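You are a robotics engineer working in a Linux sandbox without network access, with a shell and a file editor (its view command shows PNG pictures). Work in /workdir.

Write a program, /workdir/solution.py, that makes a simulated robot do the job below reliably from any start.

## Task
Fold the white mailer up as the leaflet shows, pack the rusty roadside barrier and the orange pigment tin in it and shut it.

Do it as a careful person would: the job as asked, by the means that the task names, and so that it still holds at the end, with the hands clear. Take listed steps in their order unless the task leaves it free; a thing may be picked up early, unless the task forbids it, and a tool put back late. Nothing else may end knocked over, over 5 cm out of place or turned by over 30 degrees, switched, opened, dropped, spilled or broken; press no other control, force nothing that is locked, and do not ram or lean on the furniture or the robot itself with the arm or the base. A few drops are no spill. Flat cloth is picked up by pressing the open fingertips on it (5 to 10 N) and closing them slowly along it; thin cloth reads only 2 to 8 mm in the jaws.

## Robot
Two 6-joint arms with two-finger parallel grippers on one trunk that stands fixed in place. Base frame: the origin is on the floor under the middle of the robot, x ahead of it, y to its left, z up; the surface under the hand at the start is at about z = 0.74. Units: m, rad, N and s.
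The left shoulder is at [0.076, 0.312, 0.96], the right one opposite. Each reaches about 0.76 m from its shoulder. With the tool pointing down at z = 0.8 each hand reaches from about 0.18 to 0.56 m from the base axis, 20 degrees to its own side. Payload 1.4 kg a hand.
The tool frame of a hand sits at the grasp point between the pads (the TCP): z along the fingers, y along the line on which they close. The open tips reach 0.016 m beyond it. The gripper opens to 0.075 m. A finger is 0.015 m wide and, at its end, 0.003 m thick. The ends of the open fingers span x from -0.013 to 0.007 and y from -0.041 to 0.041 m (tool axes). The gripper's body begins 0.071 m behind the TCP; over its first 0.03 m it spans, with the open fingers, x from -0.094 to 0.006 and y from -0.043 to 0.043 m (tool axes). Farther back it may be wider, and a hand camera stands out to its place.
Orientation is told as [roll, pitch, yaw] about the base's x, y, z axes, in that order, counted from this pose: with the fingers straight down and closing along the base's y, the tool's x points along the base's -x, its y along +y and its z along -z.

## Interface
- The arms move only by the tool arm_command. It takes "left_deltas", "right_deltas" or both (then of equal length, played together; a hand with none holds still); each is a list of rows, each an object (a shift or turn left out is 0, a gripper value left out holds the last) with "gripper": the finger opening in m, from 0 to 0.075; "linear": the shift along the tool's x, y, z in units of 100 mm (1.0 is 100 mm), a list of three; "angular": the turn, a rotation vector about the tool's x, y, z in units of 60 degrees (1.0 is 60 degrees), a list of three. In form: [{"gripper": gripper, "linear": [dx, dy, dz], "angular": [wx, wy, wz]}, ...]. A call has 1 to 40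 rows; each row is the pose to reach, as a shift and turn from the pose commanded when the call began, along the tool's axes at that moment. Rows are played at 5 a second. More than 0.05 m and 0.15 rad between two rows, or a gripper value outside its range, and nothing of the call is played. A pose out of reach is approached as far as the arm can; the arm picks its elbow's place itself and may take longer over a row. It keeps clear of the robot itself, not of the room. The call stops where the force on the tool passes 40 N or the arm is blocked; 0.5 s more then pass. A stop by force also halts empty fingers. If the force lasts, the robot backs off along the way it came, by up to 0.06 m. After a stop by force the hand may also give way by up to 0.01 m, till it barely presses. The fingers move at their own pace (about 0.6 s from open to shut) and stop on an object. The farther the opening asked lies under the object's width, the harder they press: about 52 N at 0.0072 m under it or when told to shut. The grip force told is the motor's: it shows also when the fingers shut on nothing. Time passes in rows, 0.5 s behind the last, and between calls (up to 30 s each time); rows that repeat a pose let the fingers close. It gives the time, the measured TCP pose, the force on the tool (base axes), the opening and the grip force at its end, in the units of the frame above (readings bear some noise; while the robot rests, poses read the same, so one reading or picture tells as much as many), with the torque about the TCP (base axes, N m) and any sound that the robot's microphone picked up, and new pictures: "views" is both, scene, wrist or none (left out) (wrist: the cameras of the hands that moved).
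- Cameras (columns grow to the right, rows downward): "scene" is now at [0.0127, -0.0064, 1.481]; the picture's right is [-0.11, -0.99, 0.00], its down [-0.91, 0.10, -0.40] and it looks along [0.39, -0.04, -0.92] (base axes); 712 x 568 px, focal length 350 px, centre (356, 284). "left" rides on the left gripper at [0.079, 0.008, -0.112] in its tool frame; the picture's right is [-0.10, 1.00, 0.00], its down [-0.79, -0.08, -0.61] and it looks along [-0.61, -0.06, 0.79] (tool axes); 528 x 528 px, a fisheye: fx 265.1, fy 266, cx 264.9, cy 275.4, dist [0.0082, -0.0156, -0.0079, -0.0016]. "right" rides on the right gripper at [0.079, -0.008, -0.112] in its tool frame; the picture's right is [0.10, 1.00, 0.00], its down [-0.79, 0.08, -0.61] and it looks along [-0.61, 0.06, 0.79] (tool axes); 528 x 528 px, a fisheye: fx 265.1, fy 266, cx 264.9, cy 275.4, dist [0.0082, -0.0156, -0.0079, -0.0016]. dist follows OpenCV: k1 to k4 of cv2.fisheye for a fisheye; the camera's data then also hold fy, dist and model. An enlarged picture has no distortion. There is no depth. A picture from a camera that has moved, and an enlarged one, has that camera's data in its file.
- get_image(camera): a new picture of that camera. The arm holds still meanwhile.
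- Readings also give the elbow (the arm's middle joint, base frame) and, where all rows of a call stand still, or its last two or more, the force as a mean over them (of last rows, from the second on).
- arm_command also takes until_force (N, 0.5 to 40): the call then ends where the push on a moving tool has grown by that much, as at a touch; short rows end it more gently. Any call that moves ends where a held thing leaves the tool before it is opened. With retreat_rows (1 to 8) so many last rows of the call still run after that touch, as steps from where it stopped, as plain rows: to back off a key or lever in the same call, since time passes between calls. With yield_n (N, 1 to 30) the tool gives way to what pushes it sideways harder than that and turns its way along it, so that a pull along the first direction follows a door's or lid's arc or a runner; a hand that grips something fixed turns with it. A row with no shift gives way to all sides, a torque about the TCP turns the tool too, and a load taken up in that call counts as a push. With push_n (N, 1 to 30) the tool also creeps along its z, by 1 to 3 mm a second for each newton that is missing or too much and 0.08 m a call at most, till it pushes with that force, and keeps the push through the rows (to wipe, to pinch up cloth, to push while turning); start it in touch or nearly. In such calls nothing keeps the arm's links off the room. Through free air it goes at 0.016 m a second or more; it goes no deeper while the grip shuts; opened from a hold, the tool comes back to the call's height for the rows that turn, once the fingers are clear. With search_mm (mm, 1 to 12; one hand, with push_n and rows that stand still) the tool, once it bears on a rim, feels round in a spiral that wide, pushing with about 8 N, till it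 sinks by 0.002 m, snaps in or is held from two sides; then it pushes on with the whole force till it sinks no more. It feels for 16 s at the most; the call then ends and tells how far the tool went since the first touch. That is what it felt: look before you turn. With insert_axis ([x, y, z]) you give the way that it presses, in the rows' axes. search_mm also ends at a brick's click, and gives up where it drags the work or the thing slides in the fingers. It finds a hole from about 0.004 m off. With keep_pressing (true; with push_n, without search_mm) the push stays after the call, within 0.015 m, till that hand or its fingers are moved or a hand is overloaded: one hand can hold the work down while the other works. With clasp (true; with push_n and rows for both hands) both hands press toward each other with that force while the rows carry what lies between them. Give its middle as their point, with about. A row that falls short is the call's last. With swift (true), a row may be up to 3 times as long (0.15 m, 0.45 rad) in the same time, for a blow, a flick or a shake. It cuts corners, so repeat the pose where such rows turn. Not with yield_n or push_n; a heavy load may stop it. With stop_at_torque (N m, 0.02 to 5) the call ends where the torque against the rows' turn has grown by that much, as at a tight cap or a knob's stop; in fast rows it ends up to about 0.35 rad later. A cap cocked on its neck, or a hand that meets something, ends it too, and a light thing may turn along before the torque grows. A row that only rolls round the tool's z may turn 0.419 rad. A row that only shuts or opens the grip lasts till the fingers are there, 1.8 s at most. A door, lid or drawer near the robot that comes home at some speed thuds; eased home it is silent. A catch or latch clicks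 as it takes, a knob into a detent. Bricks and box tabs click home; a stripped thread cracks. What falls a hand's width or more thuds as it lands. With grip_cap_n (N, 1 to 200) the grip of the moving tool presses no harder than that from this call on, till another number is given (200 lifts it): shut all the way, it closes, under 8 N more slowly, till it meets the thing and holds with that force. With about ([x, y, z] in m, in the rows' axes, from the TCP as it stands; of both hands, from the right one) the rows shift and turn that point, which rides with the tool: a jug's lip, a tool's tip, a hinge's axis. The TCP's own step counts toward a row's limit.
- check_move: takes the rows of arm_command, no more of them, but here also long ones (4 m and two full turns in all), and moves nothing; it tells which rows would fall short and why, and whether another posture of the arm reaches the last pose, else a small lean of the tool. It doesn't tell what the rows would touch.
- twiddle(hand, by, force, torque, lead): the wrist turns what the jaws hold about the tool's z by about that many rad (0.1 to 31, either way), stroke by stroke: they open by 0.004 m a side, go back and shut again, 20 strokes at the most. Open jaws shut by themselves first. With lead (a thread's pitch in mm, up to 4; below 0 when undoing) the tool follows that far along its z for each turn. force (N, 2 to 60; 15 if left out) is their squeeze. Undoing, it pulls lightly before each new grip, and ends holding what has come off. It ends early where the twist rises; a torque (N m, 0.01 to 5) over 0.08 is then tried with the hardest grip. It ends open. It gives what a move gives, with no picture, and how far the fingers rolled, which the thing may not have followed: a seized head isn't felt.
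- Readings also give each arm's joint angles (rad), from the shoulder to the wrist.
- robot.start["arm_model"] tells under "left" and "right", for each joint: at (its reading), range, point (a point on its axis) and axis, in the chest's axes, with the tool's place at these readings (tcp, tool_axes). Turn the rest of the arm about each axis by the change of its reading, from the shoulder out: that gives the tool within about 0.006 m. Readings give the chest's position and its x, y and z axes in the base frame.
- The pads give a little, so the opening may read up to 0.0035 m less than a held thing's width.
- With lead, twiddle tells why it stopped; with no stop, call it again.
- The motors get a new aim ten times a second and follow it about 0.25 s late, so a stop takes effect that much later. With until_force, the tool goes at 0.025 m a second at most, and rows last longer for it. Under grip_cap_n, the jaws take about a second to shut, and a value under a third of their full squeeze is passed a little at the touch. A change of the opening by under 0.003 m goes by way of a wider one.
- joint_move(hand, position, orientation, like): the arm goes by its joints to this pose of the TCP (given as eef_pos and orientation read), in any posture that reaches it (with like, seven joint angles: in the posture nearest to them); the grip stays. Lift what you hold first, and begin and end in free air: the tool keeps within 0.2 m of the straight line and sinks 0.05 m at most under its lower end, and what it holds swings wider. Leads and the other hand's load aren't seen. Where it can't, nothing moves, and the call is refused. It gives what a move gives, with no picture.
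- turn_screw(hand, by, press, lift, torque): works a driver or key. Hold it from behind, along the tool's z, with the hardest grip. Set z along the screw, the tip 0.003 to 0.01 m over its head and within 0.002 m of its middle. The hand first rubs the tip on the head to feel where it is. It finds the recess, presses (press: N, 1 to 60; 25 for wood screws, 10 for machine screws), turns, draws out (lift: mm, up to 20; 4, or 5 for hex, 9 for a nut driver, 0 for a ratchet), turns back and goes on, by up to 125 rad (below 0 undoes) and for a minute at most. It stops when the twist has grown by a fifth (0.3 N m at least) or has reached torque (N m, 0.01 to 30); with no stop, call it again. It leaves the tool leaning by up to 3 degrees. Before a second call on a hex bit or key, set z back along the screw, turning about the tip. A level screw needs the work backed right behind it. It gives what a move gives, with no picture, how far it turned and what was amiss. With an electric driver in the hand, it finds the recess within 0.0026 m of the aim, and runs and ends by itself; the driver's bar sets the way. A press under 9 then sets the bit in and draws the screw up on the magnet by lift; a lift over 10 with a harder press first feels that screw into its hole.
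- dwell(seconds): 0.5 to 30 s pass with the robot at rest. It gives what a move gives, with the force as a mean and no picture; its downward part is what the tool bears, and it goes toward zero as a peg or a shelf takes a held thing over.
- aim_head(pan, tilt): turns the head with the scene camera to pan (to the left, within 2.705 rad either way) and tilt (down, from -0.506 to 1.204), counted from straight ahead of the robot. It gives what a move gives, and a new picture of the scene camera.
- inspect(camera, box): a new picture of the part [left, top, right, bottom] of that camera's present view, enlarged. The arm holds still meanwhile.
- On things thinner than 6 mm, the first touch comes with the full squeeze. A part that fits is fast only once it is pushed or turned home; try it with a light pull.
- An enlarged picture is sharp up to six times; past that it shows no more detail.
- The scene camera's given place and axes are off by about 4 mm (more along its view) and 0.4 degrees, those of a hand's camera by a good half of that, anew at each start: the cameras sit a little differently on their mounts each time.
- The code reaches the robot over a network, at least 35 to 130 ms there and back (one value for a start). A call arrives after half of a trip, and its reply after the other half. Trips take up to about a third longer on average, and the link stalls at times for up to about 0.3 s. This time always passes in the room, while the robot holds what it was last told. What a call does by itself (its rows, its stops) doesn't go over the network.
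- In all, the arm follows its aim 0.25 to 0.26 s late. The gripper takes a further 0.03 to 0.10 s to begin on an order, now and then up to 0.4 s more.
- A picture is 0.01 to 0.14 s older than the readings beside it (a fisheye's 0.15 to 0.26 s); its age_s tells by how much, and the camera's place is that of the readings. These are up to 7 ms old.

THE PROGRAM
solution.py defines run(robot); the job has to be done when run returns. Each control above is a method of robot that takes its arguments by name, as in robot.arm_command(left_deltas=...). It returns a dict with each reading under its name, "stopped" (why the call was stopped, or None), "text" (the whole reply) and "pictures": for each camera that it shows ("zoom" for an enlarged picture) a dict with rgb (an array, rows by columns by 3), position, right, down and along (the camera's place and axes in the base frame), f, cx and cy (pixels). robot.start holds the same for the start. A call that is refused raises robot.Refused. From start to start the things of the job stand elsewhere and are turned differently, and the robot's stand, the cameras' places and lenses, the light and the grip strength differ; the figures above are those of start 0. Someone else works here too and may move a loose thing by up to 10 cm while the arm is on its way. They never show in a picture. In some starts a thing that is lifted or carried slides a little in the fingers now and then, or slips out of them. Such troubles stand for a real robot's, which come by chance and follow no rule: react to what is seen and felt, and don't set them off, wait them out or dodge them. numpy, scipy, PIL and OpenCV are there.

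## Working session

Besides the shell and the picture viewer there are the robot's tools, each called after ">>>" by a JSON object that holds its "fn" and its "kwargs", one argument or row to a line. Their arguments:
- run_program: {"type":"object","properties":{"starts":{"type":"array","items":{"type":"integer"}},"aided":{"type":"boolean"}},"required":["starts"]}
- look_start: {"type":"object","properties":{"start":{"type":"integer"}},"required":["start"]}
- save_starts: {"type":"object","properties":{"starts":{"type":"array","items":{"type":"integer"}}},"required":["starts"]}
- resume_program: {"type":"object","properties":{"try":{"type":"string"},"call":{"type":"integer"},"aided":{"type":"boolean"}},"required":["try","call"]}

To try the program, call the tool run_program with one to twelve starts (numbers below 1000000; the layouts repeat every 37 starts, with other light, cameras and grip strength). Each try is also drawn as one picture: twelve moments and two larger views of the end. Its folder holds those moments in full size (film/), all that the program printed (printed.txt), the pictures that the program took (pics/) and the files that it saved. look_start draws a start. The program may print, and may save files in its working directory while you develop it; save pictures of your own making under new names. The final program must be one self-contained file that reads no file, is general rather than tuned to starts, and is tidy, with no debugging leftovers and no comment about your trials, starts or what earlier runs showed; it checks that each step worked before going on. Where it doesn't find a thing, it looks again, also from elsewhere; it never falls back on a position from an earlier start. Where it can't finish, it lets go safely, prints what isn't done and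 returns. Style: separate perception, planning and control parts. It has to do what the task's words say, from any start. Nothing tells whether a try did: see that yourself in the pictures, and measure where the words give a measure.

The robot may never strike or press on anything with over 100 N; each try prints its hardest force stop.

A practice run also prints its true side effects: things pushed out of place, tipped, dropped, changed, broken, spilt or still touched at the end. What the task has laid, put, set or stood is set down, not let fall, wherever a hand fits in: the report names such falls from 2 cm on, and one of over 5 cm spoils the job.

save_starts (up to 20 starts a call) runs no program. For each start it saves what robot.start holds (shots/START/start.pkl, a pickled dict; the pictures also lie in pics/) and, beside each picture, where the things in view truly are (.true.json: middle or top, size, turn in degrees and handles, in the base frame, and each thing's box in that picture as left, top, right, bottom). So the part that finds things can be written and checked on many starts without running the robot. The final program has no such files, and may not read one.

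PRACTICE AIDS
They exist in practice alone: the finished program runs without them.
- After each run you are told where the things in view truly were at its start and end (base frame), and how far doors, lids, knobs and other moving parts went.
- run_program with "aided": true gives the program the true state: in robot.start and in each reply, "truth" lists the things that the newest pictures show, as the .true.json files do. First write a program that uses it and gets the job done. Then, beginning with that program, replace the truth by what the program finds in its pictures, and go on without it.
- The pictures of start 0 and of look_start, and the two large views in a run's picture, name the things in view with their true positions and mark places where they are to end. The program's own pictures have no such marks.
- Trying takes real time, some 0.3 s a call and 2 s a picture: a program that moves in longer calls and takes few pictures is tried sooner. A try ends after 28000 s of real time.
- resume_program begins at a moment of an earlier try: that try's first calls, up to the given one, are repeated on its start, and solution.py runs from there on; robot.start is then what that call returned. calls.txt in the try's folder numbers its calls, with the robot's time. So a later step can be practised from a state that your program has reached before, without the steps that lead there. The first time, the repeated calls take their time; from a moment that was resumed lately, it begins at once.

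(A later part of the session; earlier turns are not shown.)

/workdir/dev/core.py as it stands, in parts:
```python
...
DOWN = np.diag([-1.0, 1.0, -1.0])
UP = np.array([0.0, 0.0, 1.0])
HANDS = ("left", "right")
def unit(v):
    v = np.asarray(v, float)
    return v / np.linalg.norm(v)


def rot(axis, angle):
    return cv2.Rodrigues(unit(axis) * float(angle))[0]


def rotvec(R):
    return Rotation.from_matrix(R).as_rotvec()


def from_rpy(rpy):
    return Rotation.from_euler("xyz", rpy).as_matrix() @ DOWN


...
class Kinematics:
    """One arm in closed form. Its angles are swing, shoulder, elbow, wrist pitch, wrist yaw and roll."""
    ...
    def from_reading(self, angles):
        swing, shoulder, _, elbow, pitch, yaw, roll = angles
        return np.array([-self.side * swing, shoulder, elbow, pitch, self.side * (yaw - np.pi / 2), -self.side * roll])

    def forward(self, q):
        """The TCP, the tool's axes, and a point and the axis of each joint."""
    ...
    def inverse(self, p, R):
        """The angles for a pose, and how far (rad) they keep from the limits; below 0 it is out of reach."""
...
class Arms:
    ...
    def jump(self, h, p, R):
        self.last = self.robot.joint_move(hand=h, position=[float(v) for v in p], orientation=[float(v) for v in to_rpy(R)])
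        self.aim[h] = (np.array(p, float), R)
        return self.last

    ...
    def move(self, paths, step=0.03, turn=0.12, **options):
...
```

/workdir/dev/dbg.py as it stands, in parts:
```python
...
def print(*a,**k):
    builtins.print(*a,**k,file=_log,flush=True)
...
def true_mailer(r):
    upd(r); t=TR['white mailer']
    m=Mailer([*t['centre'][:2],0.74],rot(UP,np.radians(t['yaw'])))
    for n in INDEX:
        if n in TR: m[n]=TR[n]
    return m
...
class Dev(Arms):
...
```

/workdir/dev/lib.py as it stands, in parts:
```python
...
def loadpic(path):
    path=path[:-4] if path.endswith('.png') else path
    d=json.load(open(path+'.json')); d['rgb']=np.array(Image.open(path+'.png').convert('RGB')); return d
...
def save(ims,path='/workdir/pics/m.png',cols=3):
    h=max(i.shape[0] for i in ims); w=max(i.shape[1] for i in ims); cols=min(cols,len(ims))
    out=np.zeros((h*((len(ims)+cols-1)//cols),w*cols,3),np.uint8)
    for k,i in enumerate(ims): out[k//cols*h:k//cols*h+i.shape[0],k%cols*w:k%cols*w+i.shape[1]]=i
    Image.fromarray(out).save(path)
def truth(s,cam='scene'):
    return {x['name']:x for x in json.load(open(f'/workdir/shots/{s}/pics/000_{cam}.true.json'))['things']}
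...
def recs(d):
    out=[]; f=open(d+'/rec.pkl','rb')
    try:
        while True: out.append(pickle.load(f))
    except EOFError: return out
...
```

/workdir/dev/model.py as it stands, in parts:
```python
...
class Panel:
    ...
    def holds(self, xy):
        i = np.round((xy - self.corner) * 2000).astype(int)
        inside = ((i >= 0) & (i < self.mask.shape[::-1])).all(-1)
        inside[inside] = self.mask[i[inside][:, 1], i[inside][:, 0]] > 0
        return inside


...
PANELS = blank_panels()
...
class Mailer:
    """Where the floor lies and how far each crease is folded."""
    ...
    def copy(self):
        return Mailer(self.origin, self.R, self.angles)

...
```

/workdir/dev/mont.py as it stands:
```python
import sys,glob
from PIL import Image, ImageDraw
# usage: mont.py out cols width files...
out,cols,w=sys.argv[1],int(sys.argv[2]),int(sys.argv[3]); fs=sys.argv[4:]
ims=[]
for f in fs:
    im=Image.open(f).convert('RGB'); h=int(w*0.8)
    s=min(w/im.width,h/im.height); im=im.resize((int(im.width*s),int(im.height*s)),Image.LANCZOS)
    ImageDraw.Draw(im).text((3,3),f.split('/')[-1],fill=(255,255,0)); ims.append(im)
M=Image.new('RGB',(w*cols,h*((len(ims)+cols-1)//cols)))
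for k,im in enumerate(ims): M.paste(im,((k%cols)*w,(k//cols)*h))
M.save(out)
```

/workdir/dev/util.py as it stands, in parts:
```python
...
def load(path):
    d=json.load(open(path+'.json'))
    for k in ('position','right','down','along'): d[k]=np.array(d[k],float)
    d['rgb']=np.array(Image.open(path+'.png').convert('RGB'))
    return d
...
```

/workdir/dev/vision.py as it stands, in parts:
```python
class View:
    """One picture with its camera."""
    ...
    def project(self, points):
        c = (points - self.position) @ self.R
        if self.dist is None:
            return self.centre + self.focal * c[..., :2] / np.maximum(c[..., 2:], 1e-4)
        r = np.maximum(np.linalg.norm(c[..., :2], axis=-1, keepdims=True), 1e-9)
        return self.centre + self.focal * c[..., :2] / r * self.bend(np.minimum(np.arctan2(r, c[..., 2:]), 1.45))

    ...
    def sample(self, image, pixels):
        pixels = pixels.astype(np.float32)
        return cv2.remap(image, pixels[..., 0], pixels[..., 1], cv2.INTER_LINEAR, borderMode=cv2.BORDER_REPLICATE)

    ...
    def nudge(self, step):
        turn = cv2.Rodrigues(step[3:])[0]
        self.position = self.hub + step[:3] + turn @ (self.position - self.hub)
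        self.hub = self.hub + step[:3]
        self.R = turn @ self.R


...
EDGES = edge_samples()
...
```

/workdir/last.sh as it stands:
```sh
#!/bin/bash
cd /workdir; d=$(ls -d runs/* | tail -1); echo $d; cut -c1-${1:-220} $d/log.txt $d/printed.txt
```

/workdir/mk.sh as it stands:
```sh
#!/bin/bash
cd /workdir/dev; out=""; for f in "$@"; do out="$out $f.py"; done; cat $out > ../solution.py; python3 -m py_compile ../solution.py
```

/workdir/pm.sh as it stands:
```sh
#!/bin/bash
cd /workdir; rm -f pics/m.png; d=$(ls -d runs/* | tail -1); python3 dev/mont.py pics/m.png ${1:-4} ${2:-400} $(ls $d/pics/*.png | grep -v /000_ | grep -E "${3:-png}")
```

>>> {"fn": "resume_program", "kwargs": {
  "try": "017_start0",
  "call": 51,
  "aided": true
}}

```text
start 0: the program ran to its end; ended at 156 s after 32 calls; force stops 0; side effects: none; picture: runs/018_start0/film.png
truly, at the start (base frame, m): white mailer middle [0.445, 0.142, 0.741], turned -52.0 degrees; rusty roadside barrier middle [0.484, -0.181, 0.752], turned 99.0 degrees; white mailer inside top [0.448, 0.144, 0.743], turned -52.0 degrees; orange pigment tin middle [0.58, -0.167, 0.749], turned 85.0 degrees; green rag middle [0.427, -0.524, 0.761], its own corners [[0.432, -0.464, 0.742], [0.345, -0.499, 0.742], [0.502, -0.503, 0.764], [0.529, -0.512, 0.741]], 24% lying open; white mailer left inner wall middle [0.32, 0.301, 0.741], turned to 0.0 degrees (shut 90.0, open 0.0); white mailer left wall top middle [0.342, 0.273, 0.741], turned to 0.0 degrees (shut 90.0, open 0.0); white mailer left back ear middle [0.442, 0.295, 0.741], turned to 0.0 degrees (shut 90.0, open 0.0); white mailer left lid wing middle [0.523, 0.345, 0.741], turned to 0.0 degrees (shut 90.0, open 0.0); white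 mailer left outer wall middle [0.364, 0.245, 0.741], turned to 0.0 degrees (shut 90.0, open 0.0); orange t-shirt middle [0.672, -0.572, 0.784], its own corners (two of the hem, then the upper outer ends) [[0.578, -0.581, 0.743], [0.682, -0.553, 0.742], [0.591, -0.701, 0.752], [0.603, -0.513, 0.741]], the middle of its top edge [0.782, -0.605, 0.745], 12% lying open; white mailer left front ear middle [0.296, 0.181, 0.741], turned to -0.0 degrees (shut 90.0, open 0.0); white mailer lid middle [0.592, 0.257, 0.741], turned to -0.0 degrees (shut 90.0, open 0.0); white mailer back wall middle [0.519, 0.2, 0.741], turned to -0.0 degrees (shut 90.0, open 0.0)
truly, at the end (base frame, m): white mailer middle [0.498, 0.184, 0.742], turned -53.0 degrees; rusty roadside barrier middle [0.484, -0.181, 0.752], turned 99.0 degrees; white mailer inside top [0.502, 0.186, 0.743], turned -53.0 degrees; orange pigment tin middle [0.58, -0.167, 0.749], turned 85.0 degrees; white mailer front wall middle [0.438, 0.137, 0.77], turned to 62.1 degrees (shut 90.0, open 0.0); white mailer left front ear middle [0.363, 0.235, 0.769], turned to -1.3 degrees (shut 90.0, open 0.0); white mailer right front ear middle [0.512, 0.04, 0.769], turned to -1.3 degrees (shut 90.0, open 0.0); green rag middle [0.427, -0.524, 0.761], its own corners [[0.432, -0.464, 0.742], [0.345, -0.499, 0.742], [0.502, -0.503, 0.764], [0.529, -0.512, 0.741]], 24% lying open; white mailer left outer wall middle [0.419, 0.288, 0.742], turned to 0.0 degrees (shut 90.0, open 0.0); white mailer left wall top middle [0.397, 0.316, 0.742], turned to -0.0 degrees (shut 90.0, open 0.0); white mailer right outer wall middle [0.578, 0.08, 0.742], turned to 0.0 degrees (shut 90.0, open 0.0); white mailer left inner wall middle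 [0.376, 0.344, 0.742], turned to -0.0 degrees (shut 90.0, open 0.0); white mailer back wall middle [0.573, 0.241, 0.742], turned to -0.0 degrees (shut 90.0, open 0.0); white mailer right wall top middle [0.6, 0.051, 0.742], turned to 0.0 degrees (shut 90.0, open 0.0); white mailer left back ear middle [0.498, 0.338, 0.742], turned to 0.0 degrees (shut 90.0, open 0.0); white mailer right inner wall middle [0.621, 0.023, 0.742], turned to -0.0 degrees (shut 90.0, open 0.0)
truly, parts that move: white mailer left inner wall turns from 90 (shut) to 0 (open) degrees: 0 at the start, 0 to 0 on the way, -0 at the end; white mailer left wall top turns from 90 (shut) to 0 (open) degrees: 0 at the start, 0 to 0 on the way, -0 at the end; white mailer left back ear turns from 90 (shut) to 0 (open) degrees: 0 at the start, 0 to 0 on the way, 0 at the end; white mailer left lid wing turns from 90 (shut) to 0 (open) degrees: 0 at the start, 0 to 0 on the way, 0 at the end; white mailer left outer wall turns from 90 (shut) to 0 (open) degrees: 0 at the start, 0 to 0.4 on the way, 0 at the end; white mailer left front ear turns from 90 (shut) to 0 (open) degrees: -0 at the start, -1.4 to -0 on the way, -1.3 at the end; white mailer lid turns from 90 (shut) to 0 (open) degrees: -0 at the start, -0 to -0 on the way, -0 at the end; white mailer back wall turns from 90 (shut) to 0 (open) degrees: -0 at the start, -0.1 to 0.1 on the way, -0 at the end
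```

```bash
cd /workdir; ./last.sh; ./pm.sh 4 450 zoom
```

```text
runs/018_start0
  look  l 253/259 [-4.4 -5.9  7.1] [-1.8 -2.6 -0.6]
  look  l 194/209 [-8.4 -9.2  4.5] [-2.2 -1.4 -0.2]
in t=90 l [-25.4, -95.7, 19.1] [-25.6, -73.3, 38.5] g=29.6/0 F [ 1 -1  2]    front=49.0 ([441, 143, 742], -52.0, 0)
grip t=92 l [-26.2, -85.1, 27.7] [-26.2, -83.4, 29.2] g=2.3/52 F [0 0 1]    front=48.3 ([445, 146, 742], -52.0, 0)
top70 t=94 l [-28.8, -78.8, 31.4] [-28.8, -76.6, 32.2] g=2.3/52 F [-1 -3  9] [0 1 0]   front=67.6 ([444, 145, 741], -52.0, 0)
   T [0.25 0.03 0.13]
top90 t=96 l [-27.9, -67.2, 35.9] [-27.9, -64.9, 35.9] g=2.3/52 F [-4 -3  7] [-1  0  0]   front=88.4 ([445, 145, 741], -52.0, 0)
   T [ 0.2  -0.45  0.01]
top110 t=97 l [-27.0, -56.0, 37.1] [-27.0, -53.8, 36.2] g=2.3/52 F [-3 -6  9] [-1  0  0]   front=108.4 ([445, 145, 741], -52.0, 0)
   T [ 0.15 -0.16  0.09]
top130 t=98 l [-24.9, -44.3, 34.6] [-24.9, -42.5, 33.1] g=2.3/52 F [-4 -5 11] [-1  0  0]   front=128.9 ([445, 145, 741], -52.0, 0)
   T [-0.03 -0.05 -0.08]
open t=101 l [-19.4, -21.0, 26.7] [-19.1, 4.1, 9.0] g=30.7/1 F [-2 -8 10]    front=134.3 Lfrontear=-1.4 Rfrontear=-1.4 ([469, 157, 741], -52.0, 0)
push140 t=103 l [-19.4, -29.8, 31.1] [-18.8, 2.5, 8.9] g=39.1/0 F [ 1  2 11]    front=119.1 Lfrontear=-1.3 Rfrontear=-1.3 ([469, 157, 741], -52.0, 0)
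push150 t=104 l [-21.2, -40.1, 29.9] [-20.2, 3.6, 7.1] g=49.3/0 F [ 1 -1 14]    front=105.5 Lfrontear=-1.3 Rfrontear=-1.3 ([469, 157, 741], -52.0, 0)
push160 t=106 l [-23.4, -51.6, 26.1] [-21.1, 4.1, 5.6] g=59.4/0 F [ 1 -4 17]    front=91.8 Lfrontear=-1.3 Rfrontear=-1.3 ([469, 157, 741], -52.0, 0)
push170 t=107 l [-24.3, -52.5, 20.6] [-21.6, 4.3, 4.1] g=59.2/0 F [ 1 -4 21]    front=89.0 Lfrontear=-1.3 Rfrontear=-1.3 ([469, 157, 741], -52.0, 0)
push175 t=108 l [-25.1, -52.5, 18.7] [-22.4, 4.2, 3.2] g=58.9/0 F [-1 -7 30]    front=88.5 Lfrontear=-1.3 Rfrontear=-1.3 ([469, 157, 741], -52.0, 0)
push178 t=110 l [-27.8, -53.4, 14.8] [-24.9, 3.1, -0.4] g=58.6/0 F [-2 -9 35]    front=88.5 Lfrontear=-1.3 Rfrontear=-1.3 ([469, 157, 741], -52.0, 0)
dwell t=114 l [-27.9, -53.6, 14.9] [-24.8, 3.2, -0.4] g=58.9/0 F [-2 -9 35]    front=88.4 Lfrontear=-1.3 Rfrontear=-1.3 ([469, 157, 741], -52.0, 0)
back170 t=116 l [-23.1, -35.7, 16.3] [-21.3, 22.7, 3.7] g=59.7/0 F [-2 -8 17]    front=86.5 Lfrontear=-1.3 Rfrontear=-1.3 ([482, 166, 741], -52.0, 0)
back160 t=117 l [-27.3, -9.4, 10.5] [-27.4, 50.5, 4.2] g=60.3/0 F [-1 -2  7]    front=85.7 Lfrontear=-1.3 Rfrontear=-1.3 ([498, 183, 741], -53.0, 0)
back140 t=119 l [-28.6, 0.2, 14.1] [-30.2, 60.4, 11.0] g=60.3/0 F [ 0  0 -1]    front=81.3 Lfrontear=-1.3 Rfrontear=-1.3 ([507, 192, 742], -54.0, 0)
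back120 t=120 l [-20.7, -16.7, 32.5] [-22.3, 43.4, 27.5] g=60.3/0 F [ 3  4 -2]    front=73.5 Lfrontear=-1.3 Rfrontear=-1.3 ([509, 193, 741], -54.0, 0)
back100 t=122 l [-22.0, -53.3, 40.4] [-22.1, 6.2, 30.5] g=60.3/0 F [ 1  2 -1]    front=73.5 Lfrontear=-1.3 Rfrontear=-1.3 ([509, 193, 741], -54.0, 0)
back70 t=123 l [-20.2, -71.9, 39.7] [-20.0, -12.4, 29.9] g=60.3/0 F [ 3  3 -1]    front=62.1 Lfrontear=-1.3 Rfrontear=-1.3 ([501, 185, 742], -53.0, 0)
off t=125 l [-23.1, -107.2, 121.4] [-22.8, -47.8, 110.8] g=60.3/0 F [ 0  1 -2]    front=62.1 Lfrontear=-1.3 Rfrontear=-1.3 ([498, 184, 742], -53.0, 0)
dwell t=155 l [-23.0, -106.8, 122.7] [-22.7, -47.5, 112.2] g=60.3/0 F [1 0 0]    front=62.1 Lfrontear=-1.3 Rfrontear=-1.3 ([498, 184, 742], -53.0, 0)
```

View /workdir/pics/m.png

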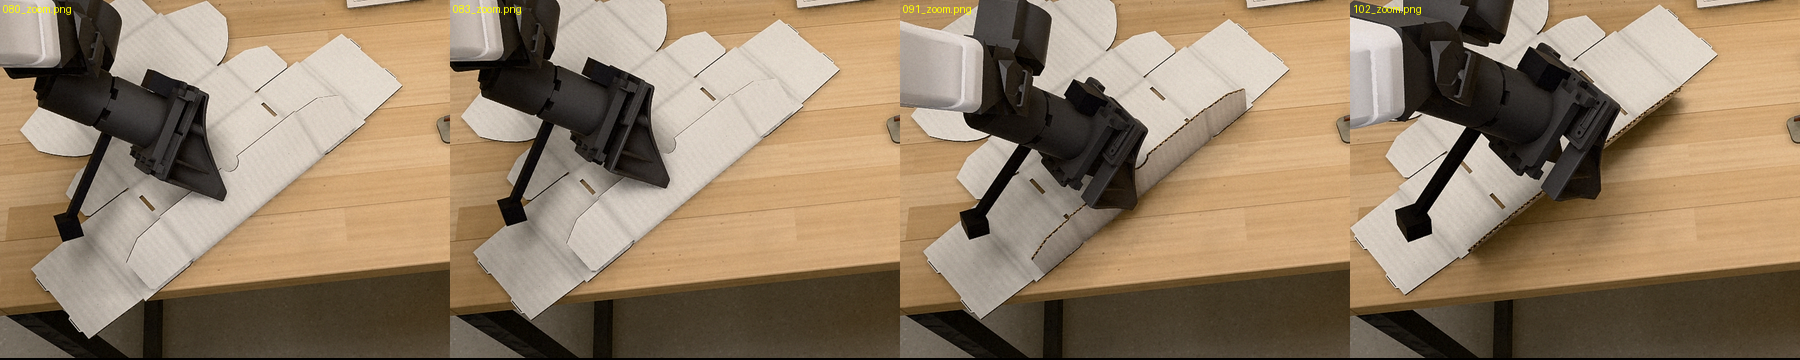

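```bash
cd /workdir
cat > dev/e8.py <<'E'
def run(robot):
    A=Dev(robot); m=true_mailer(robot.start); rng=np.random.default_rng(1)
    park={'left':[0.2,0.6,1.0],'right':[0.2,-0.6,1.0]}
    for h in HANDS: A.jump(h,park[h],DOWN)
    for h in HANDS:
        k=A.kin[h]; n=0
        c=m.origin+[-0.03,k.side*0.02,0.1]
        for t in range(2000):
            p=m.origin+[rng.uniform(-.12,.08),rng.uniform(-.15,.15),rng.uniform(.08,.16)]
            d=unit((m.origin-k.base)*[1,1,0]); tilt=np.radians(rng.uniform(0,55)); az=rng.uniform(0,6.28)
            R=rot([np.cos(az),np.sin(az),0],tilt)@rot(UP,np.arctan2(d[1],d[0])+rng.uniform(-1.8,1.8))@DOWN
            if n==0: p=c; R=rot(np.cross(d,UP),0.3)@rot(UP,np.arctan2(d[1],d[0]))@DOWN
            q,mg=k.inverse(p,R)
            cam=p+R@[0.085,0,-0.125]; w=p-R@k.TCP
            look=R@[-0.45,0,0.89]; hit=cam+look*(0.74-cam[2])/look[2]
            if n and(mg<0.1 or cam[2]<0.84 or w[0]<0.26 or w[2]<0.88 or w[0]>0.52 or look[2]>-0.4 or np.linalg.norm(hit-m.origin)>0.15 or (p+R@[-0.095,0,-0.06])[2]<0.81): continue
            try: A.jump(h,p,R)
            except robot.Refused: continue
            A.move({h:[(p,R,0.075)]})
            A.look(h,m.copy()); n+=1
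            if n>=22: break
        A.jump(h,park[h],DOWN)
E
./mk.sh core model vision dbg e8
```

```text
(no output)
```

>>> {"fn": "run_program", "kwargs": {
  "starts": [11,15],
  "aided": true
}}

```text
start 11: the program ran to its end; ended at 104 s after 136 calls; force stops 0; side effects: none; picture: runs/019_start11/film.png
truly, at the start (base frame, m): white mailer middle [0.371, 0.141, 0.741], turned -75.0 degrees; rusty roadside barrier middle [0.49, -0.195, 0.752], turned 19.0 degrees; white mailer inside top [0.375, 0.142, 0.743], turned -75.0 degrees; orange pigment tin middle [0.356, -0.221, 0.749], turned 87.0 degrees; white mailer front wall middle [0.281, 0.117, 0.741], turned to 0.0 degrees (shut 90.0, open 0.0); white mailer right front ear middle [0.314, -0.001, 0.741], turned to -0.0 degrees (shut 90.0, open 0.0); white mailer right inner wall middle [0.425, -0.054, 0.741], turned to 0.0 degrees (shut 90.0, open 0.0); white mailer left front ear middle [0.249, 0.235, 0.741], turned to -0.0 degrees (shut 90.0, open 0.0); white mailer right outer wall middle [0.406, 0.015, 0.741], turned to 0.0 degrees (shut 90.0, open 0.0); white mailer right wall top middle [0.415, -0.02, 0.741], turned to 0.0 degrees (shut 90.0, open 0.0); white mailer left outer wall middle [0.337, 0.268, 0.741], turned to 0.0 degrees (shut 90.0, open 0.0); white mailer back wall middle [0.462, 0.166, 0.741], turned to -0.0 degrees (shut 90.0, open 0.0); white mailer left wall top middle [0.327, 0.302, 0.741], turned to 0.0 degrees (shut 90.0, open 0.0); white mailer right back ear middle [0.493, 0.048, 0.741], turned to 0.0 degrees (shut 90.0, open 0.0); white mailer left back ear middle [0.428, 0.284, 0.741], turned to 0.0 degrees (shut 90.0, open 0.0); white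 mailer left inner wall middle [0.318, 0.336, 0.741], turned to 0.0 degrees (shut 90.0, open 0.0)
truly, at the end (base frame, m): white mailer middle [0.371, 0.141, 0.741], turned -75.0 degrees; rusty roadside barrier middle [0.49, -0.195, 0.752], turned 19.0 degrees; white mailer inside top [0.375, 0.142, 0.743], turned -75.0 degrees; orange pigment tin middle [0.356, -0.221, 0.749], turned 87.0 degrees; green rag middle [0.377, -0.474, 0.761], its own corners [[0.382, -0.414, 0.742], [0.295, -0.449, 0.742], [0.452, -0.453, 0.764], [0.479, -0.462, 0.741]], 24% lying open; white mailer left inner wall middle [0.318, 0.336, 0.741], turned to 0.0 degrees (shut 90.0, open 0.0); white mailer left wall top middle [0.327, 0.302, 0.741], turned to 0.0 degrees (shut 90.0, open 0.0)
truly, parts that move: white mailer front wall turns from 90 (shut) to 0 (open) degrees: 0 at the start, 0 to 0 on the way, 0 at the end; white mailer right front ear turns from 90 (shut) to 0 (open) degrees: -0 at the start, -0 to -0 on the way, -0 at the end; white mailer right inner wall turns from 90 (shut) to 0 (open) degrees: 0 at the start, 0 to 0 on the way, 0 at the end; white mailer left front ear turns from 90 (shut) to 0 (open) degrees: -0 at the start, -0 to -0 on the way, -0 at the end; white mailer right outer wall turns from 90 (shut) to 0 (open) degrees: 0 at the start, 0 to 0 on the way, 0 at the end; white mailer right wall top turns from 90 (shut) to 0 (open) degrees: 0 at the start, 0 to 0 on the way, 0 at the end; white mailer left outer wall turns from 90 (shut) to 0 (open) degrees: 0 at the start, 0 to 0 on the way, 0 at the end; white mailer back wall turns from 90 (shut) to 0 (open) degrees: -0 at the start, -0 to -0 on the way, -0 at the end

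start 15: the program ran to its end; ended at 107 s after 136 calls; force stops 0; side effects: none; picture: runs/019_start15/film.png
truly, at the start (base frame, m): white mailer middle [0.456, 0.083, 0.741], turned -43.0 degrees; rusty roadside barrier middle [0.432, -0.237, 0.752], turned 38.0 degrees; white mailer inside top [0.458, 0.086, 0.743], turned -43.0 degrees; orange pigment tin middle [0.44, -0.342, 0.749], turned -34.0 degrees; green rag middle [0.427, -0.574, 0.761], its own corners [[0.432, -0.514, 0.742], [0.345, -0.549, 0.742], [0.502, -0.553, 0.764], [0.529, -0.562, 0.741]], 24% lying open; white mailer left inner wall middle [0.308, 0.221, 0.741], turned to 0.0 degrees (shut 90.0, open 0.0); white mailer left wall top middle [0.334, 0.197, 0.741], turned to 0.0 degrees (shut 90.0, open 0.0); white mailer left back ear middle [0.429, 0.234, 0.741], turned to 0.0 degrees (shut 90.0, open 0.0); white mailer left lid wing middle [0.502, 0.296, 0.741], turned to 0.0 degrees (shut 90.0, open 0.0); white mailer left outer wall middle [0.36, 0.172, 0.741], turned to 0.0 degrees (shut 90.0, open 0.0); white mailer left front ear middle [0.303, 0.099, 0.741], turned to -0.0 degrees (shut 90.0, open 0.0); white mailer back wall middle [0.52, 0.152, 0.741], turned to -0.0 degrees (shut 90.0, open 0.0); white mailer lid middle [0.583, 0.219, 0.741], turned to -0.0 degrees (shut 90.0, open 0.0)
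truly, at the end (base frame, m): white mailer middle [0.455, 0.083, 0.742], turned -43.0 degrees; rusty roadside barrier middle [0.432, -0.237, 0.752], turned 38.0 degrees; white mailer inside top [0.458, 0.086, 0.743], turned -43.0 degrees; orange pigment tin middle [0.44, -0.342, 0.749], turned -34.0 degrees; green rag middle [0.427, -0.574, 0.761], its own corners [[0.432, -0.514, 0.742], [0.345, -0.549, 0.742], [0.502, -0.553, 0.764], [0.529, -0.562, 0.741]], 24% lying open
truly, parts that move: white mailer left inner wall turns from 90 (shut) to 0 (open) degrees: 0 at the start, 0 to 0 on the way, -0 at the end; white mailer left wall top turns from 90 (shut) to 0 (open) degrees: 0 at the start, 0 to 0 on the way, -0 at the end; white mailer left back ear turns from 90 (shut) to 0 (open) degrees: 0 at the start, 0 to 0 on the way, 0 at the end; white mailer left lid wing turns from 90 (shut) to 0 (open) degrees: 0 at the start, 0 to 0 on the way, 0 at the end; white mailer left outer wall turns from 90 (shut) to 0 (open) degrees: 0 at the start, 0 to 0 on the way, 0 at the end; white mailer left front ear turns from 90 (shut) to 0 (open) degrees: -0 at the start, -0 to 0.1 on the way, 0.1 at the end; white mailer back wall turns from 90 (shut) to 0 (open) degrees: -0 at the start, -0.1 to -0 on the way, -0.1 at the end; white mailer lid turns from 90 (shut) to 0 (open) degrees: -0 at the start, -0 to -0 on the way, 0 at the end
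```

```bash
cd /workdir; ls -d runs/* | tail -2; ls -l --time-style=full-iso runs/019*/pics/0{00_left,0*_left}.png | head -3; ls -l --time-style=full-iso runs/0{19,20}*/{calls.txt,log.txt}; cat runs/019*/log.txt | head -30; cat runs/0{19,20}*/printed.txt | tail
```

```text
runs/019_start11
runs/019_start15
-rw-r--r-- 1 agent agent 429304 1970-01-01 00:00:00.000000000 +0000 runs/019_start11/pics/000_left.png
-rw-r--r-- 1 agent agent 429304 1970-01-01 00:00:00.000000000 +0000 runs/019_start11/pics/000_left.png
-rw-r--r-- 1 agent agent 422318 1970-01-01 00:00:00.000000000 +0000 runs/019_start11/pics/006_left.png
-rw-r--r-- 1 agent agent 2879 1970-01-01 00:00:00.000000000 +0000 runs/019_start11/calls.txt
-rw-r--r-- 1 agent agent 2370 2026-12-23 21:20:54.355334415 +0000 runs/019_start11/log.txt
-rw-r--r-- 1 agent agent 2883 1970-01-01 00:00:00.000000000 +0000 runs/019_start15/calls.txt
-rw-r--r-- 1 agent agent 2352 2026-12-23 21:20:59.127334201 +0000 runs/019_start15/log.txt
mount [-0.0015  0.0018  0.0022]
  look  l 305/323 [-3.2 -5.6  6.6] [-2.7 -4.3 -2.5]
  look  l 282/305 [-2.5 -6.8  1.6] [-2.9 -3.9 -1.9]
  look  l 236/282 [-3.  -7.4 -7.6] [-4.2 -3.7 -1.3]
  look  l 187/257 [-7.8 -7.6  3.4] [-3.1 -4.8 -2. ]
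  look  l 266/289 [-2.  -4.2  1.1] [-2.3 -4.5 -1.7]
  look  l 339/363 [-5.2 -7.5  6.4] [-2.6 -3.8 -2. ]
  look  l 286/305 [-6.4 -4.8  6.1] [-2.2 -5.3 -2.1]
  look  l 329/370 [-4.7 -7.5  5.4] [-2.  -4.  -2.3]
  look  l 338/372 [-1.2 -6.4  7.6] [-2.6 -4.1 -2.6]
  look  l 203/223 [ -4.  -10.4  -1.5] [-3.8 -3.4 -2. ]
  look  l 266/291 [-0.8 -6.   7.9] [-2.8 -4.9 -2.2]
  look  l 243/273 [-4.1 -5.9  1.8] [-2.7 -3.9 -1.8]
  look  l 326/348 [ 1.9 -1.7  1.2] [-2.5 -5.7 -1.7]
  look  l 295/309 [-4.4 -8.3 -1.4] [-4.3 -3.7 -1.7]
  look  l 243/302 [-5.7 -2.8  0.2] [-2.6 -6.3 -0.9]
  look  l 323/374 [-2.4 -0.5  3. ] [-1.8 -5.6 -1.8]
  look  l 374/385 [ 0.  -1.1  8.4] [-1.4 -5.6 -2.4]
  look  l 250/281 [ -7.6 -10.4  -6.7] [-4.3 -1.7 -1.6]
  look  l 284/305 [ 1.3 -1.9 -3.9] [-2.8 -5.9 -1.3]
  look  l 309/340 [-2.6 -6.8  6.3] [-2.9 -3.7 -2.6]
  look  l 338/363 [-1.1  7.5  0.1] [ 0.8 -7.3 -0.9]
  look  l 207/257 [ -5.4 -11.2  -4.2] [-4.4 -2.5 -1.4]
mount [-0.0034  0.0013  0.0084]
  look  r 312/332 [ 5.2 -8.8 -4.4] [-3.6 -1.7  7.4]
  look  r 289/310 [ 5.2 -0.8 -2.8] [-3.5 -1.9  7.2]
  look  r 193/197 [ 8.  -3.3 -2.6] [-2.3 -1.   7.6]
  look  r 339/351 [ 0.4 -7.7 -7.5] [-2.6 -3.1  7. ]
  look  r 442/460 [ -1.7  -5.2 -11.8] [-3.7 -5.4  4.1]
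  look  r 380/405 [ 2.8 -8.3 -1.4] [-4.6  0.3  7.2]ls: cannot access 'runs/020*/calls.txt': No such file or directory
ls: cannot access 'runs/020*/log.txt': No such file or directory
cat: 'runs/020*/printed.txt': No such file or directory
```

```bash
cd /workdir; cat > dev/t5.py <<'E'
exec(open('/workdir/dev/lib.py').read())
from scipy.optimize import least_squares
for d in ('runs/019_start11','runs/019_start15'):
  rs=[x for x in recs(d) if x['kind']=='look']
  for h in HANDS:
    k=Kinematics(h); L=[x for x in rs if x['h']==h]
    Q=np.array([k.from_reading(x['r'][h+'_joint angles']) for x in L])
    Pr=np.array([x['r'][h+'_eef_pos'] for x in L]); Rr=np.array([from_rpy(x['r'][h+'_orientation']) for x in L])
    Pt=Pr+np.array([x['off'][0] for x in L]); Rt=np.array([x['off'][1] for x in L])@Rr
    p0,R0,pts,ax=k.forward(Q)
    # gravity torque proxies
    masses=[(1.5,(pts[:,1]+pts[:,2])/2,1),(1.0,(pts[:,2]+pts[:,3])/2,2),(0.5,pts[:,3],2),(0.4,pts[:,4],3),(0.9,pts[:,4]+R0@np.array([0,0,0.07]),5)]
    G=np.zeros_like(Q)
    for mm,c,j in masses: G[:,:j+1]+=(np.cross(ax,c[:,None]-pts)@np.array([0,0,-9.81*mm]))[:,:j+1]
    def res(x,mode):
        dq=x[:6]+(x[15:21]*G if 'g' in mode else 0)+(x[21:27]*(Q-Q.mean(0)) if 's' in mode else 0)
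        p,R,_,_=k.forward(Q+dq); p=p+Pr-p0
        p=p+R@x[6:9]; R=R@cv2.Rodrigues(x[9:12])[0]
        W=rot(UP,x[14]); c=np.array([0.4,0.1,0]); p=(p-c)@W.T+c+np.r_[x[12:14],0]; R=W@R
        e=np.hstack([(p-Pt)*1000,np.degrees(rotvec(R@Rt.transpose(0,2,1)))*3])
        return e
    for mode in ('','g','s'):
        f=lambda x:np.r_[res(x,mode).ravel(),x[6:9]/0.002,x[9:12]/0.005,x[12:14]/0.0005,x[14]/0.005,x[15:]/0.1]
        s=least_squares(f,np.zeros(27),loss='soft_l1'); e=res(s.x,mode); x=s.x
        print(d[-2:],h[0],f'{mode:1}','rms',np.round(e.std(0)*[1,1,1,1/3,1/3,1/3],2),'dq',np.degrees(x[:6]).round(1),'mount',(x[6:9]*1000).round(1),np.degrees(x[9:12]).round(1),(np.degrees(x[15:21]).round(2) if mode=='g' else x[21:].round(3) if mode else ''))
E
python3 dev/t5.py
```

```text
11 l   rms [0.71 0.81 1.62 0.21 0.28 0.12] dq [ 0.3 -0.5  0.5 -4.6 -1.4  2.3] mount [ 0.1  0.4 -2.8] [-0.1 -0.5 -0. ] 
11 l g rms [0.5  0.74 1.52 0.23 0.23 0.12] dq [ 0.2 -2.   0.9 -4.4 -1.4  2.3] mount [ 0.1  0.5 -1. ] [-0.1 -0.5 -0. ] [-0.    0.11 -0.05  0.75  0.49  0.  ]
11 l s rms [0.6  0.79 1.57 0.21 0.23 0.16] dq [ 0.2 -1.2  1.2 -4.7 -1.4  2.3] mount [-0.   0.6 -1.7] [-0.1 -0.5 -0. ] [ 0.005  0.007 -0.011 -0.021 -0.004 -0.   ]
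11 r   rms [1.18 1.   1.21 0.22 0.18 0.27] dq [-0.1  1.2 -0.6  1.1 -1.4 -7.9] mount [ 1.4  1.2 -4. ] [-0.1  0.2 -0. ] 
11 r g rms [1.07 1.04 1.22 0.19 0.17 0.27] dq [-0.1  1.3 -1.2  1.1 -1.5 -7.8] mount [ 1.4  1.5 -3.7] [-0.2  0.2 -0. ] [-0.   -0.01  0.07  0.45 -0.14  0.  ]
11 r s rms [1.1  0.96 1.27 0.23 0.18 0.26] dq [-0.1  1.7 -1.3  1.4 -1.4 -7.9] mount [ 1.5  1.4 -4.5] [-0.1  0.2 -0. ] [-0.009  0.001  0.005 -0.001  0.    -0.002]
15 l   rms [0.97 1.4  0.77 0.19 0.22 0.16] dq [-0.1  0.4  0.2  0.2  1.6 -2.1] mount [-0.1  0.4 -4.3] [-0.  -0.1 -0. ] 
15 l g rms [0.66 1.27 0.67 0.21 0.15 0.16] dq [-0.   0.7 -0.7  0.7  1.5 -2.1] mount [-0.1  0.7 -2.5] [-0.1 -0.1 -0. ] [-0.   -0.02  0.08  0.74  0.53  0.  ]
15 l s rms [0.86 1.31 0.73 0.2  0.2  0.16] dq [-0.   0.5 -0.4  0.8  1.6 -2.1] mount [-0.1  0.5 -2.5] [-0.  -0.1 -0. ] [-0.001 -0.003 -0.001 -0.016 -0.005 -0.001]
15 r   rms [1.65 1.22 1.6  0.21 0.17 0.21] dq [-1.6  1.6 -1.2  4.9  0.5 -0.6] mount [ 1.3  0.2 -1.4] [ 0.1 -0.1 -0. ] 
15 r g rms [1.55 1.12 1.52 0.23 0.21 0.2 ] dq [-1.9  2.7 -2.4  5.1  0.5 -0.7] mount [ 1.5  0.9 -0.8] [-0.1 -0.  -0. ] [-0.   -0.05  0.04  0.88 -0.51  0.  ]
15 r s rms [1.53 1.11 1.64 0.31 0.26 0.21] dq [-2.1  2.9 -3.4  5.8  0.5 -0.7] mount [ 1.6  0.5 -1.3] [ 0. -0. -0.] [-0.01  -0.001  0.009 -0.007  0.005 -0.001]
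```

```bash
cd /workdir
cat > dev/t6.py <<'E'
exec(open('/workdir/dev/lib.py').read())
acc=None; wsum=None
xs=np.arange(-250,250,0.25); ys=np.arange(-140,320,0.25); gx,gy=np.meshgrid(xs,ys)
for d,s in (('runs/019_start11',11),('runs/019_start15',15)):
  rs=[x for x in recs(d) if x['kind']=='look']; fs=sorted(f for f in glob.glob(d+'/pics/*.png') if '/000_' not in f)
  t=truth(s)['white mailer']; m=Mailer([*t['centre'][:2],0.74],rot(UP,np.radians(t['yaw'])))
  for x,f in list(zip(rs,fs))[::2]:
    h=x['h']; v=View(loadpic(f)); p=np.array(x['r'][h+'_eef_pos']); R=from_rpy(x['r'][h+'_orientation'])
    v.hub=p.copy(); v.position=v.position+R@x['mount'][h]; v.nudge(np.r_[x['off'][0],rotvec(x['off'][1])])
    P=(m.origin+np.stack([gx,gy,gx*0+3],-1)@m.R.T/1000).astype(np.float32)
    uv=v.project(P); dark=cv2.dilate((cv2.blur(v.rgb.max(2),(9,9))<70).astype(np.uint8),np.ones((9,9)))
    b=v.sample(v.rgb[...,2].astype(np.float32),uv); ok=v.sample(1-dark.astype(np.float32),uv)>0.99
    ok&=(uv>3).all(-1)&(uv<524).all(-1)
    dist=np.linalg.norm(P-v.position,axis=-1); cosn=(v.position[2]-P[...,2])/dist
    w=ok*(cosn**2/dist)**4
    b=b/np.percentile(b[ok],85)
    acc=b*w if acc is None else acc+b*w; wsum=w if wsum is None else wsum+w
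im=np.clip(acc/np.maximum(wsum,1e-9)*220,0,255).astype(np.uint8); np.save('/tmp/mosaic.npy',im)
E
python3 dev/t6.py; cat > dev/t7.py <<'E'
exec(open('/workdir/dev/lib.py').read())
im=np.load('/tmp/mosaic.npy'); panel,place,along,out=EDGES
for i,p in enumerate(PANELS):
  for cut in p.cuts:
    o=[]
    for a,b in zip(cut[:-1],cut[1:]):
        L=np.linalg.norm(b-a)
        if L<0.004: continue
        al=(b-a)/L; n=np.array([al[1],-al[0]]); n=-n if p.holds(((a+b)/2+n*0.0015)[None])[0] else n
        r=[]
        for f in (0.2,0.8):
            st=np.arange(-4,4,0.1); pts=((a+(b-a)*f)*1000+n*st[:,None])[None]+al*np.linspace(-1,1,5)[:,None,None]*L*80
            pr=cv2.remap(im.astype(np.float32),((pts[...,0]+250)*4).astype(np.float32),((pts[...,1]+140)*4).astype(np.float32),cv2.INTER_LINEAR).mean(0)
            g=-np.gradient(cv2.GaussianBlur(pr[None],(0,0),3)[0]); r.append(st[g.argmax()])
        o.append(f"({a[0]*1000:.0f},{a[1]*1000:.0f}):{r[0]:+.1f}/{r[1]:+.1f}")
    print(p.name,' '.join(o))
rgb=np.dstack([im]*3)
for p in PANELS: cv2.polylines(rgb,[np.round((p.outline*1000+[250,140])*4).astype(np.int32)],True,(255,0,0),1)
save([rgb[::-1,:1100][:,:][100:1800]])
E
python3 dev/t7.py
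```

```text
front (95,-126):+0.6/+0.6 (11,-126):+0.0/+0.1 (10,-122):+0.3/+0.5 (7,-118):+0.5/+0.8 (3,-116):+0.7/+0.8 (-3,-116):+1.0/+0.7 (-7,-118):+0.9/+0.6 (-10,-122):+0.6/+0.3 (-11,-126):+0.6/+0.4
flap (83,248):-0.1/+0.0 (83,284):+0.2/+0.0 (82,291):+0.3/+0.1 (79,297):+0.0/+0.5 (74,302):+0.0/+0.6 (68,305):+0.5/+0.6 (61,306):+0.7/+0.5 (-61,306):+0.4/+0.4 (-68,305):+0.4/+0.1 (-74,302):+0.1/+0.4 (-79,297):+0.4/+0.1 (-82,291):+0.2/+0.2 (-83,284):+0.3/+0.3
left front ear (-97,-65):+0.1/+0.2 (-150,-65):+0.0/-0.1 (-154,-69):+0.2/+0.2 (-154,-109):+0.0/-0.1 (-128,-123):-0.4/-0.5
left back ear (-97,65):+0.0/+0.0 (-150,65):+0.1/+0.0 (-154,69):+0.1/+0.1 (-154,109):+0.1/+0.0 (-128,123):-0.1/+0.0
left wall (-99,63):-0.1/+0.0
left wall (-99,-63):-0.1/-0.1
left inner (-171,59):+0.0/-0.1 (-234,56):+0.2/+0.1 (-238,43):-2.1/-2.0 (-234,20):+0.1/-0.1 (-238,-22):-2.1/-2.1 (-234,-44):+0.0/+0.1 (-234,-56):-0.1/-0.1
left wing (-89,129):-0.5/-0.5 (-105,134):-0.4/-1.3 (-121,145):-1.8/-2.3 (-135,161):-1.9/-0.2 (-144,181):+0.1/+0.1 (-144,222):-0.5/-0.9
right front ear (97,-65):+0.0/+0.0 (150,-65):+0.0/+0.0 (154,-69):+0.1/+0.2 (154,-109):-0.1/-0.3 (128,-123):-0.3/-0.2
right back ear (97,65):+0.3/+0.1 (150,65):+0.1/+0.0 (154,69):+0.1/+0.0 (154,109):-0.1/-0.4 (128,123):-0.2/-0.2
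right wall (99,63):-0.3/-0.2
right wall (99,-63):+0.0/+0.0
right inner (171,59):-0.1/-0.2 (234,56):+0.3/+0.2 (238,43):-1.9/-1.9 (234,20):+0.2/+0.1 (238,-22):-2.0/-2.3 (234,-44):-0.2/-0.3 (234,-56):+0.0/+0.2
right wing (89,129):-0.6/-0.5 (105,134):-0.6/-1.4 (121,145):-1.9/-2.5 (135,161):-2.0/-0.4 (144,181):+0.0/+0.0 (144,222):-0.4/-0.9
```

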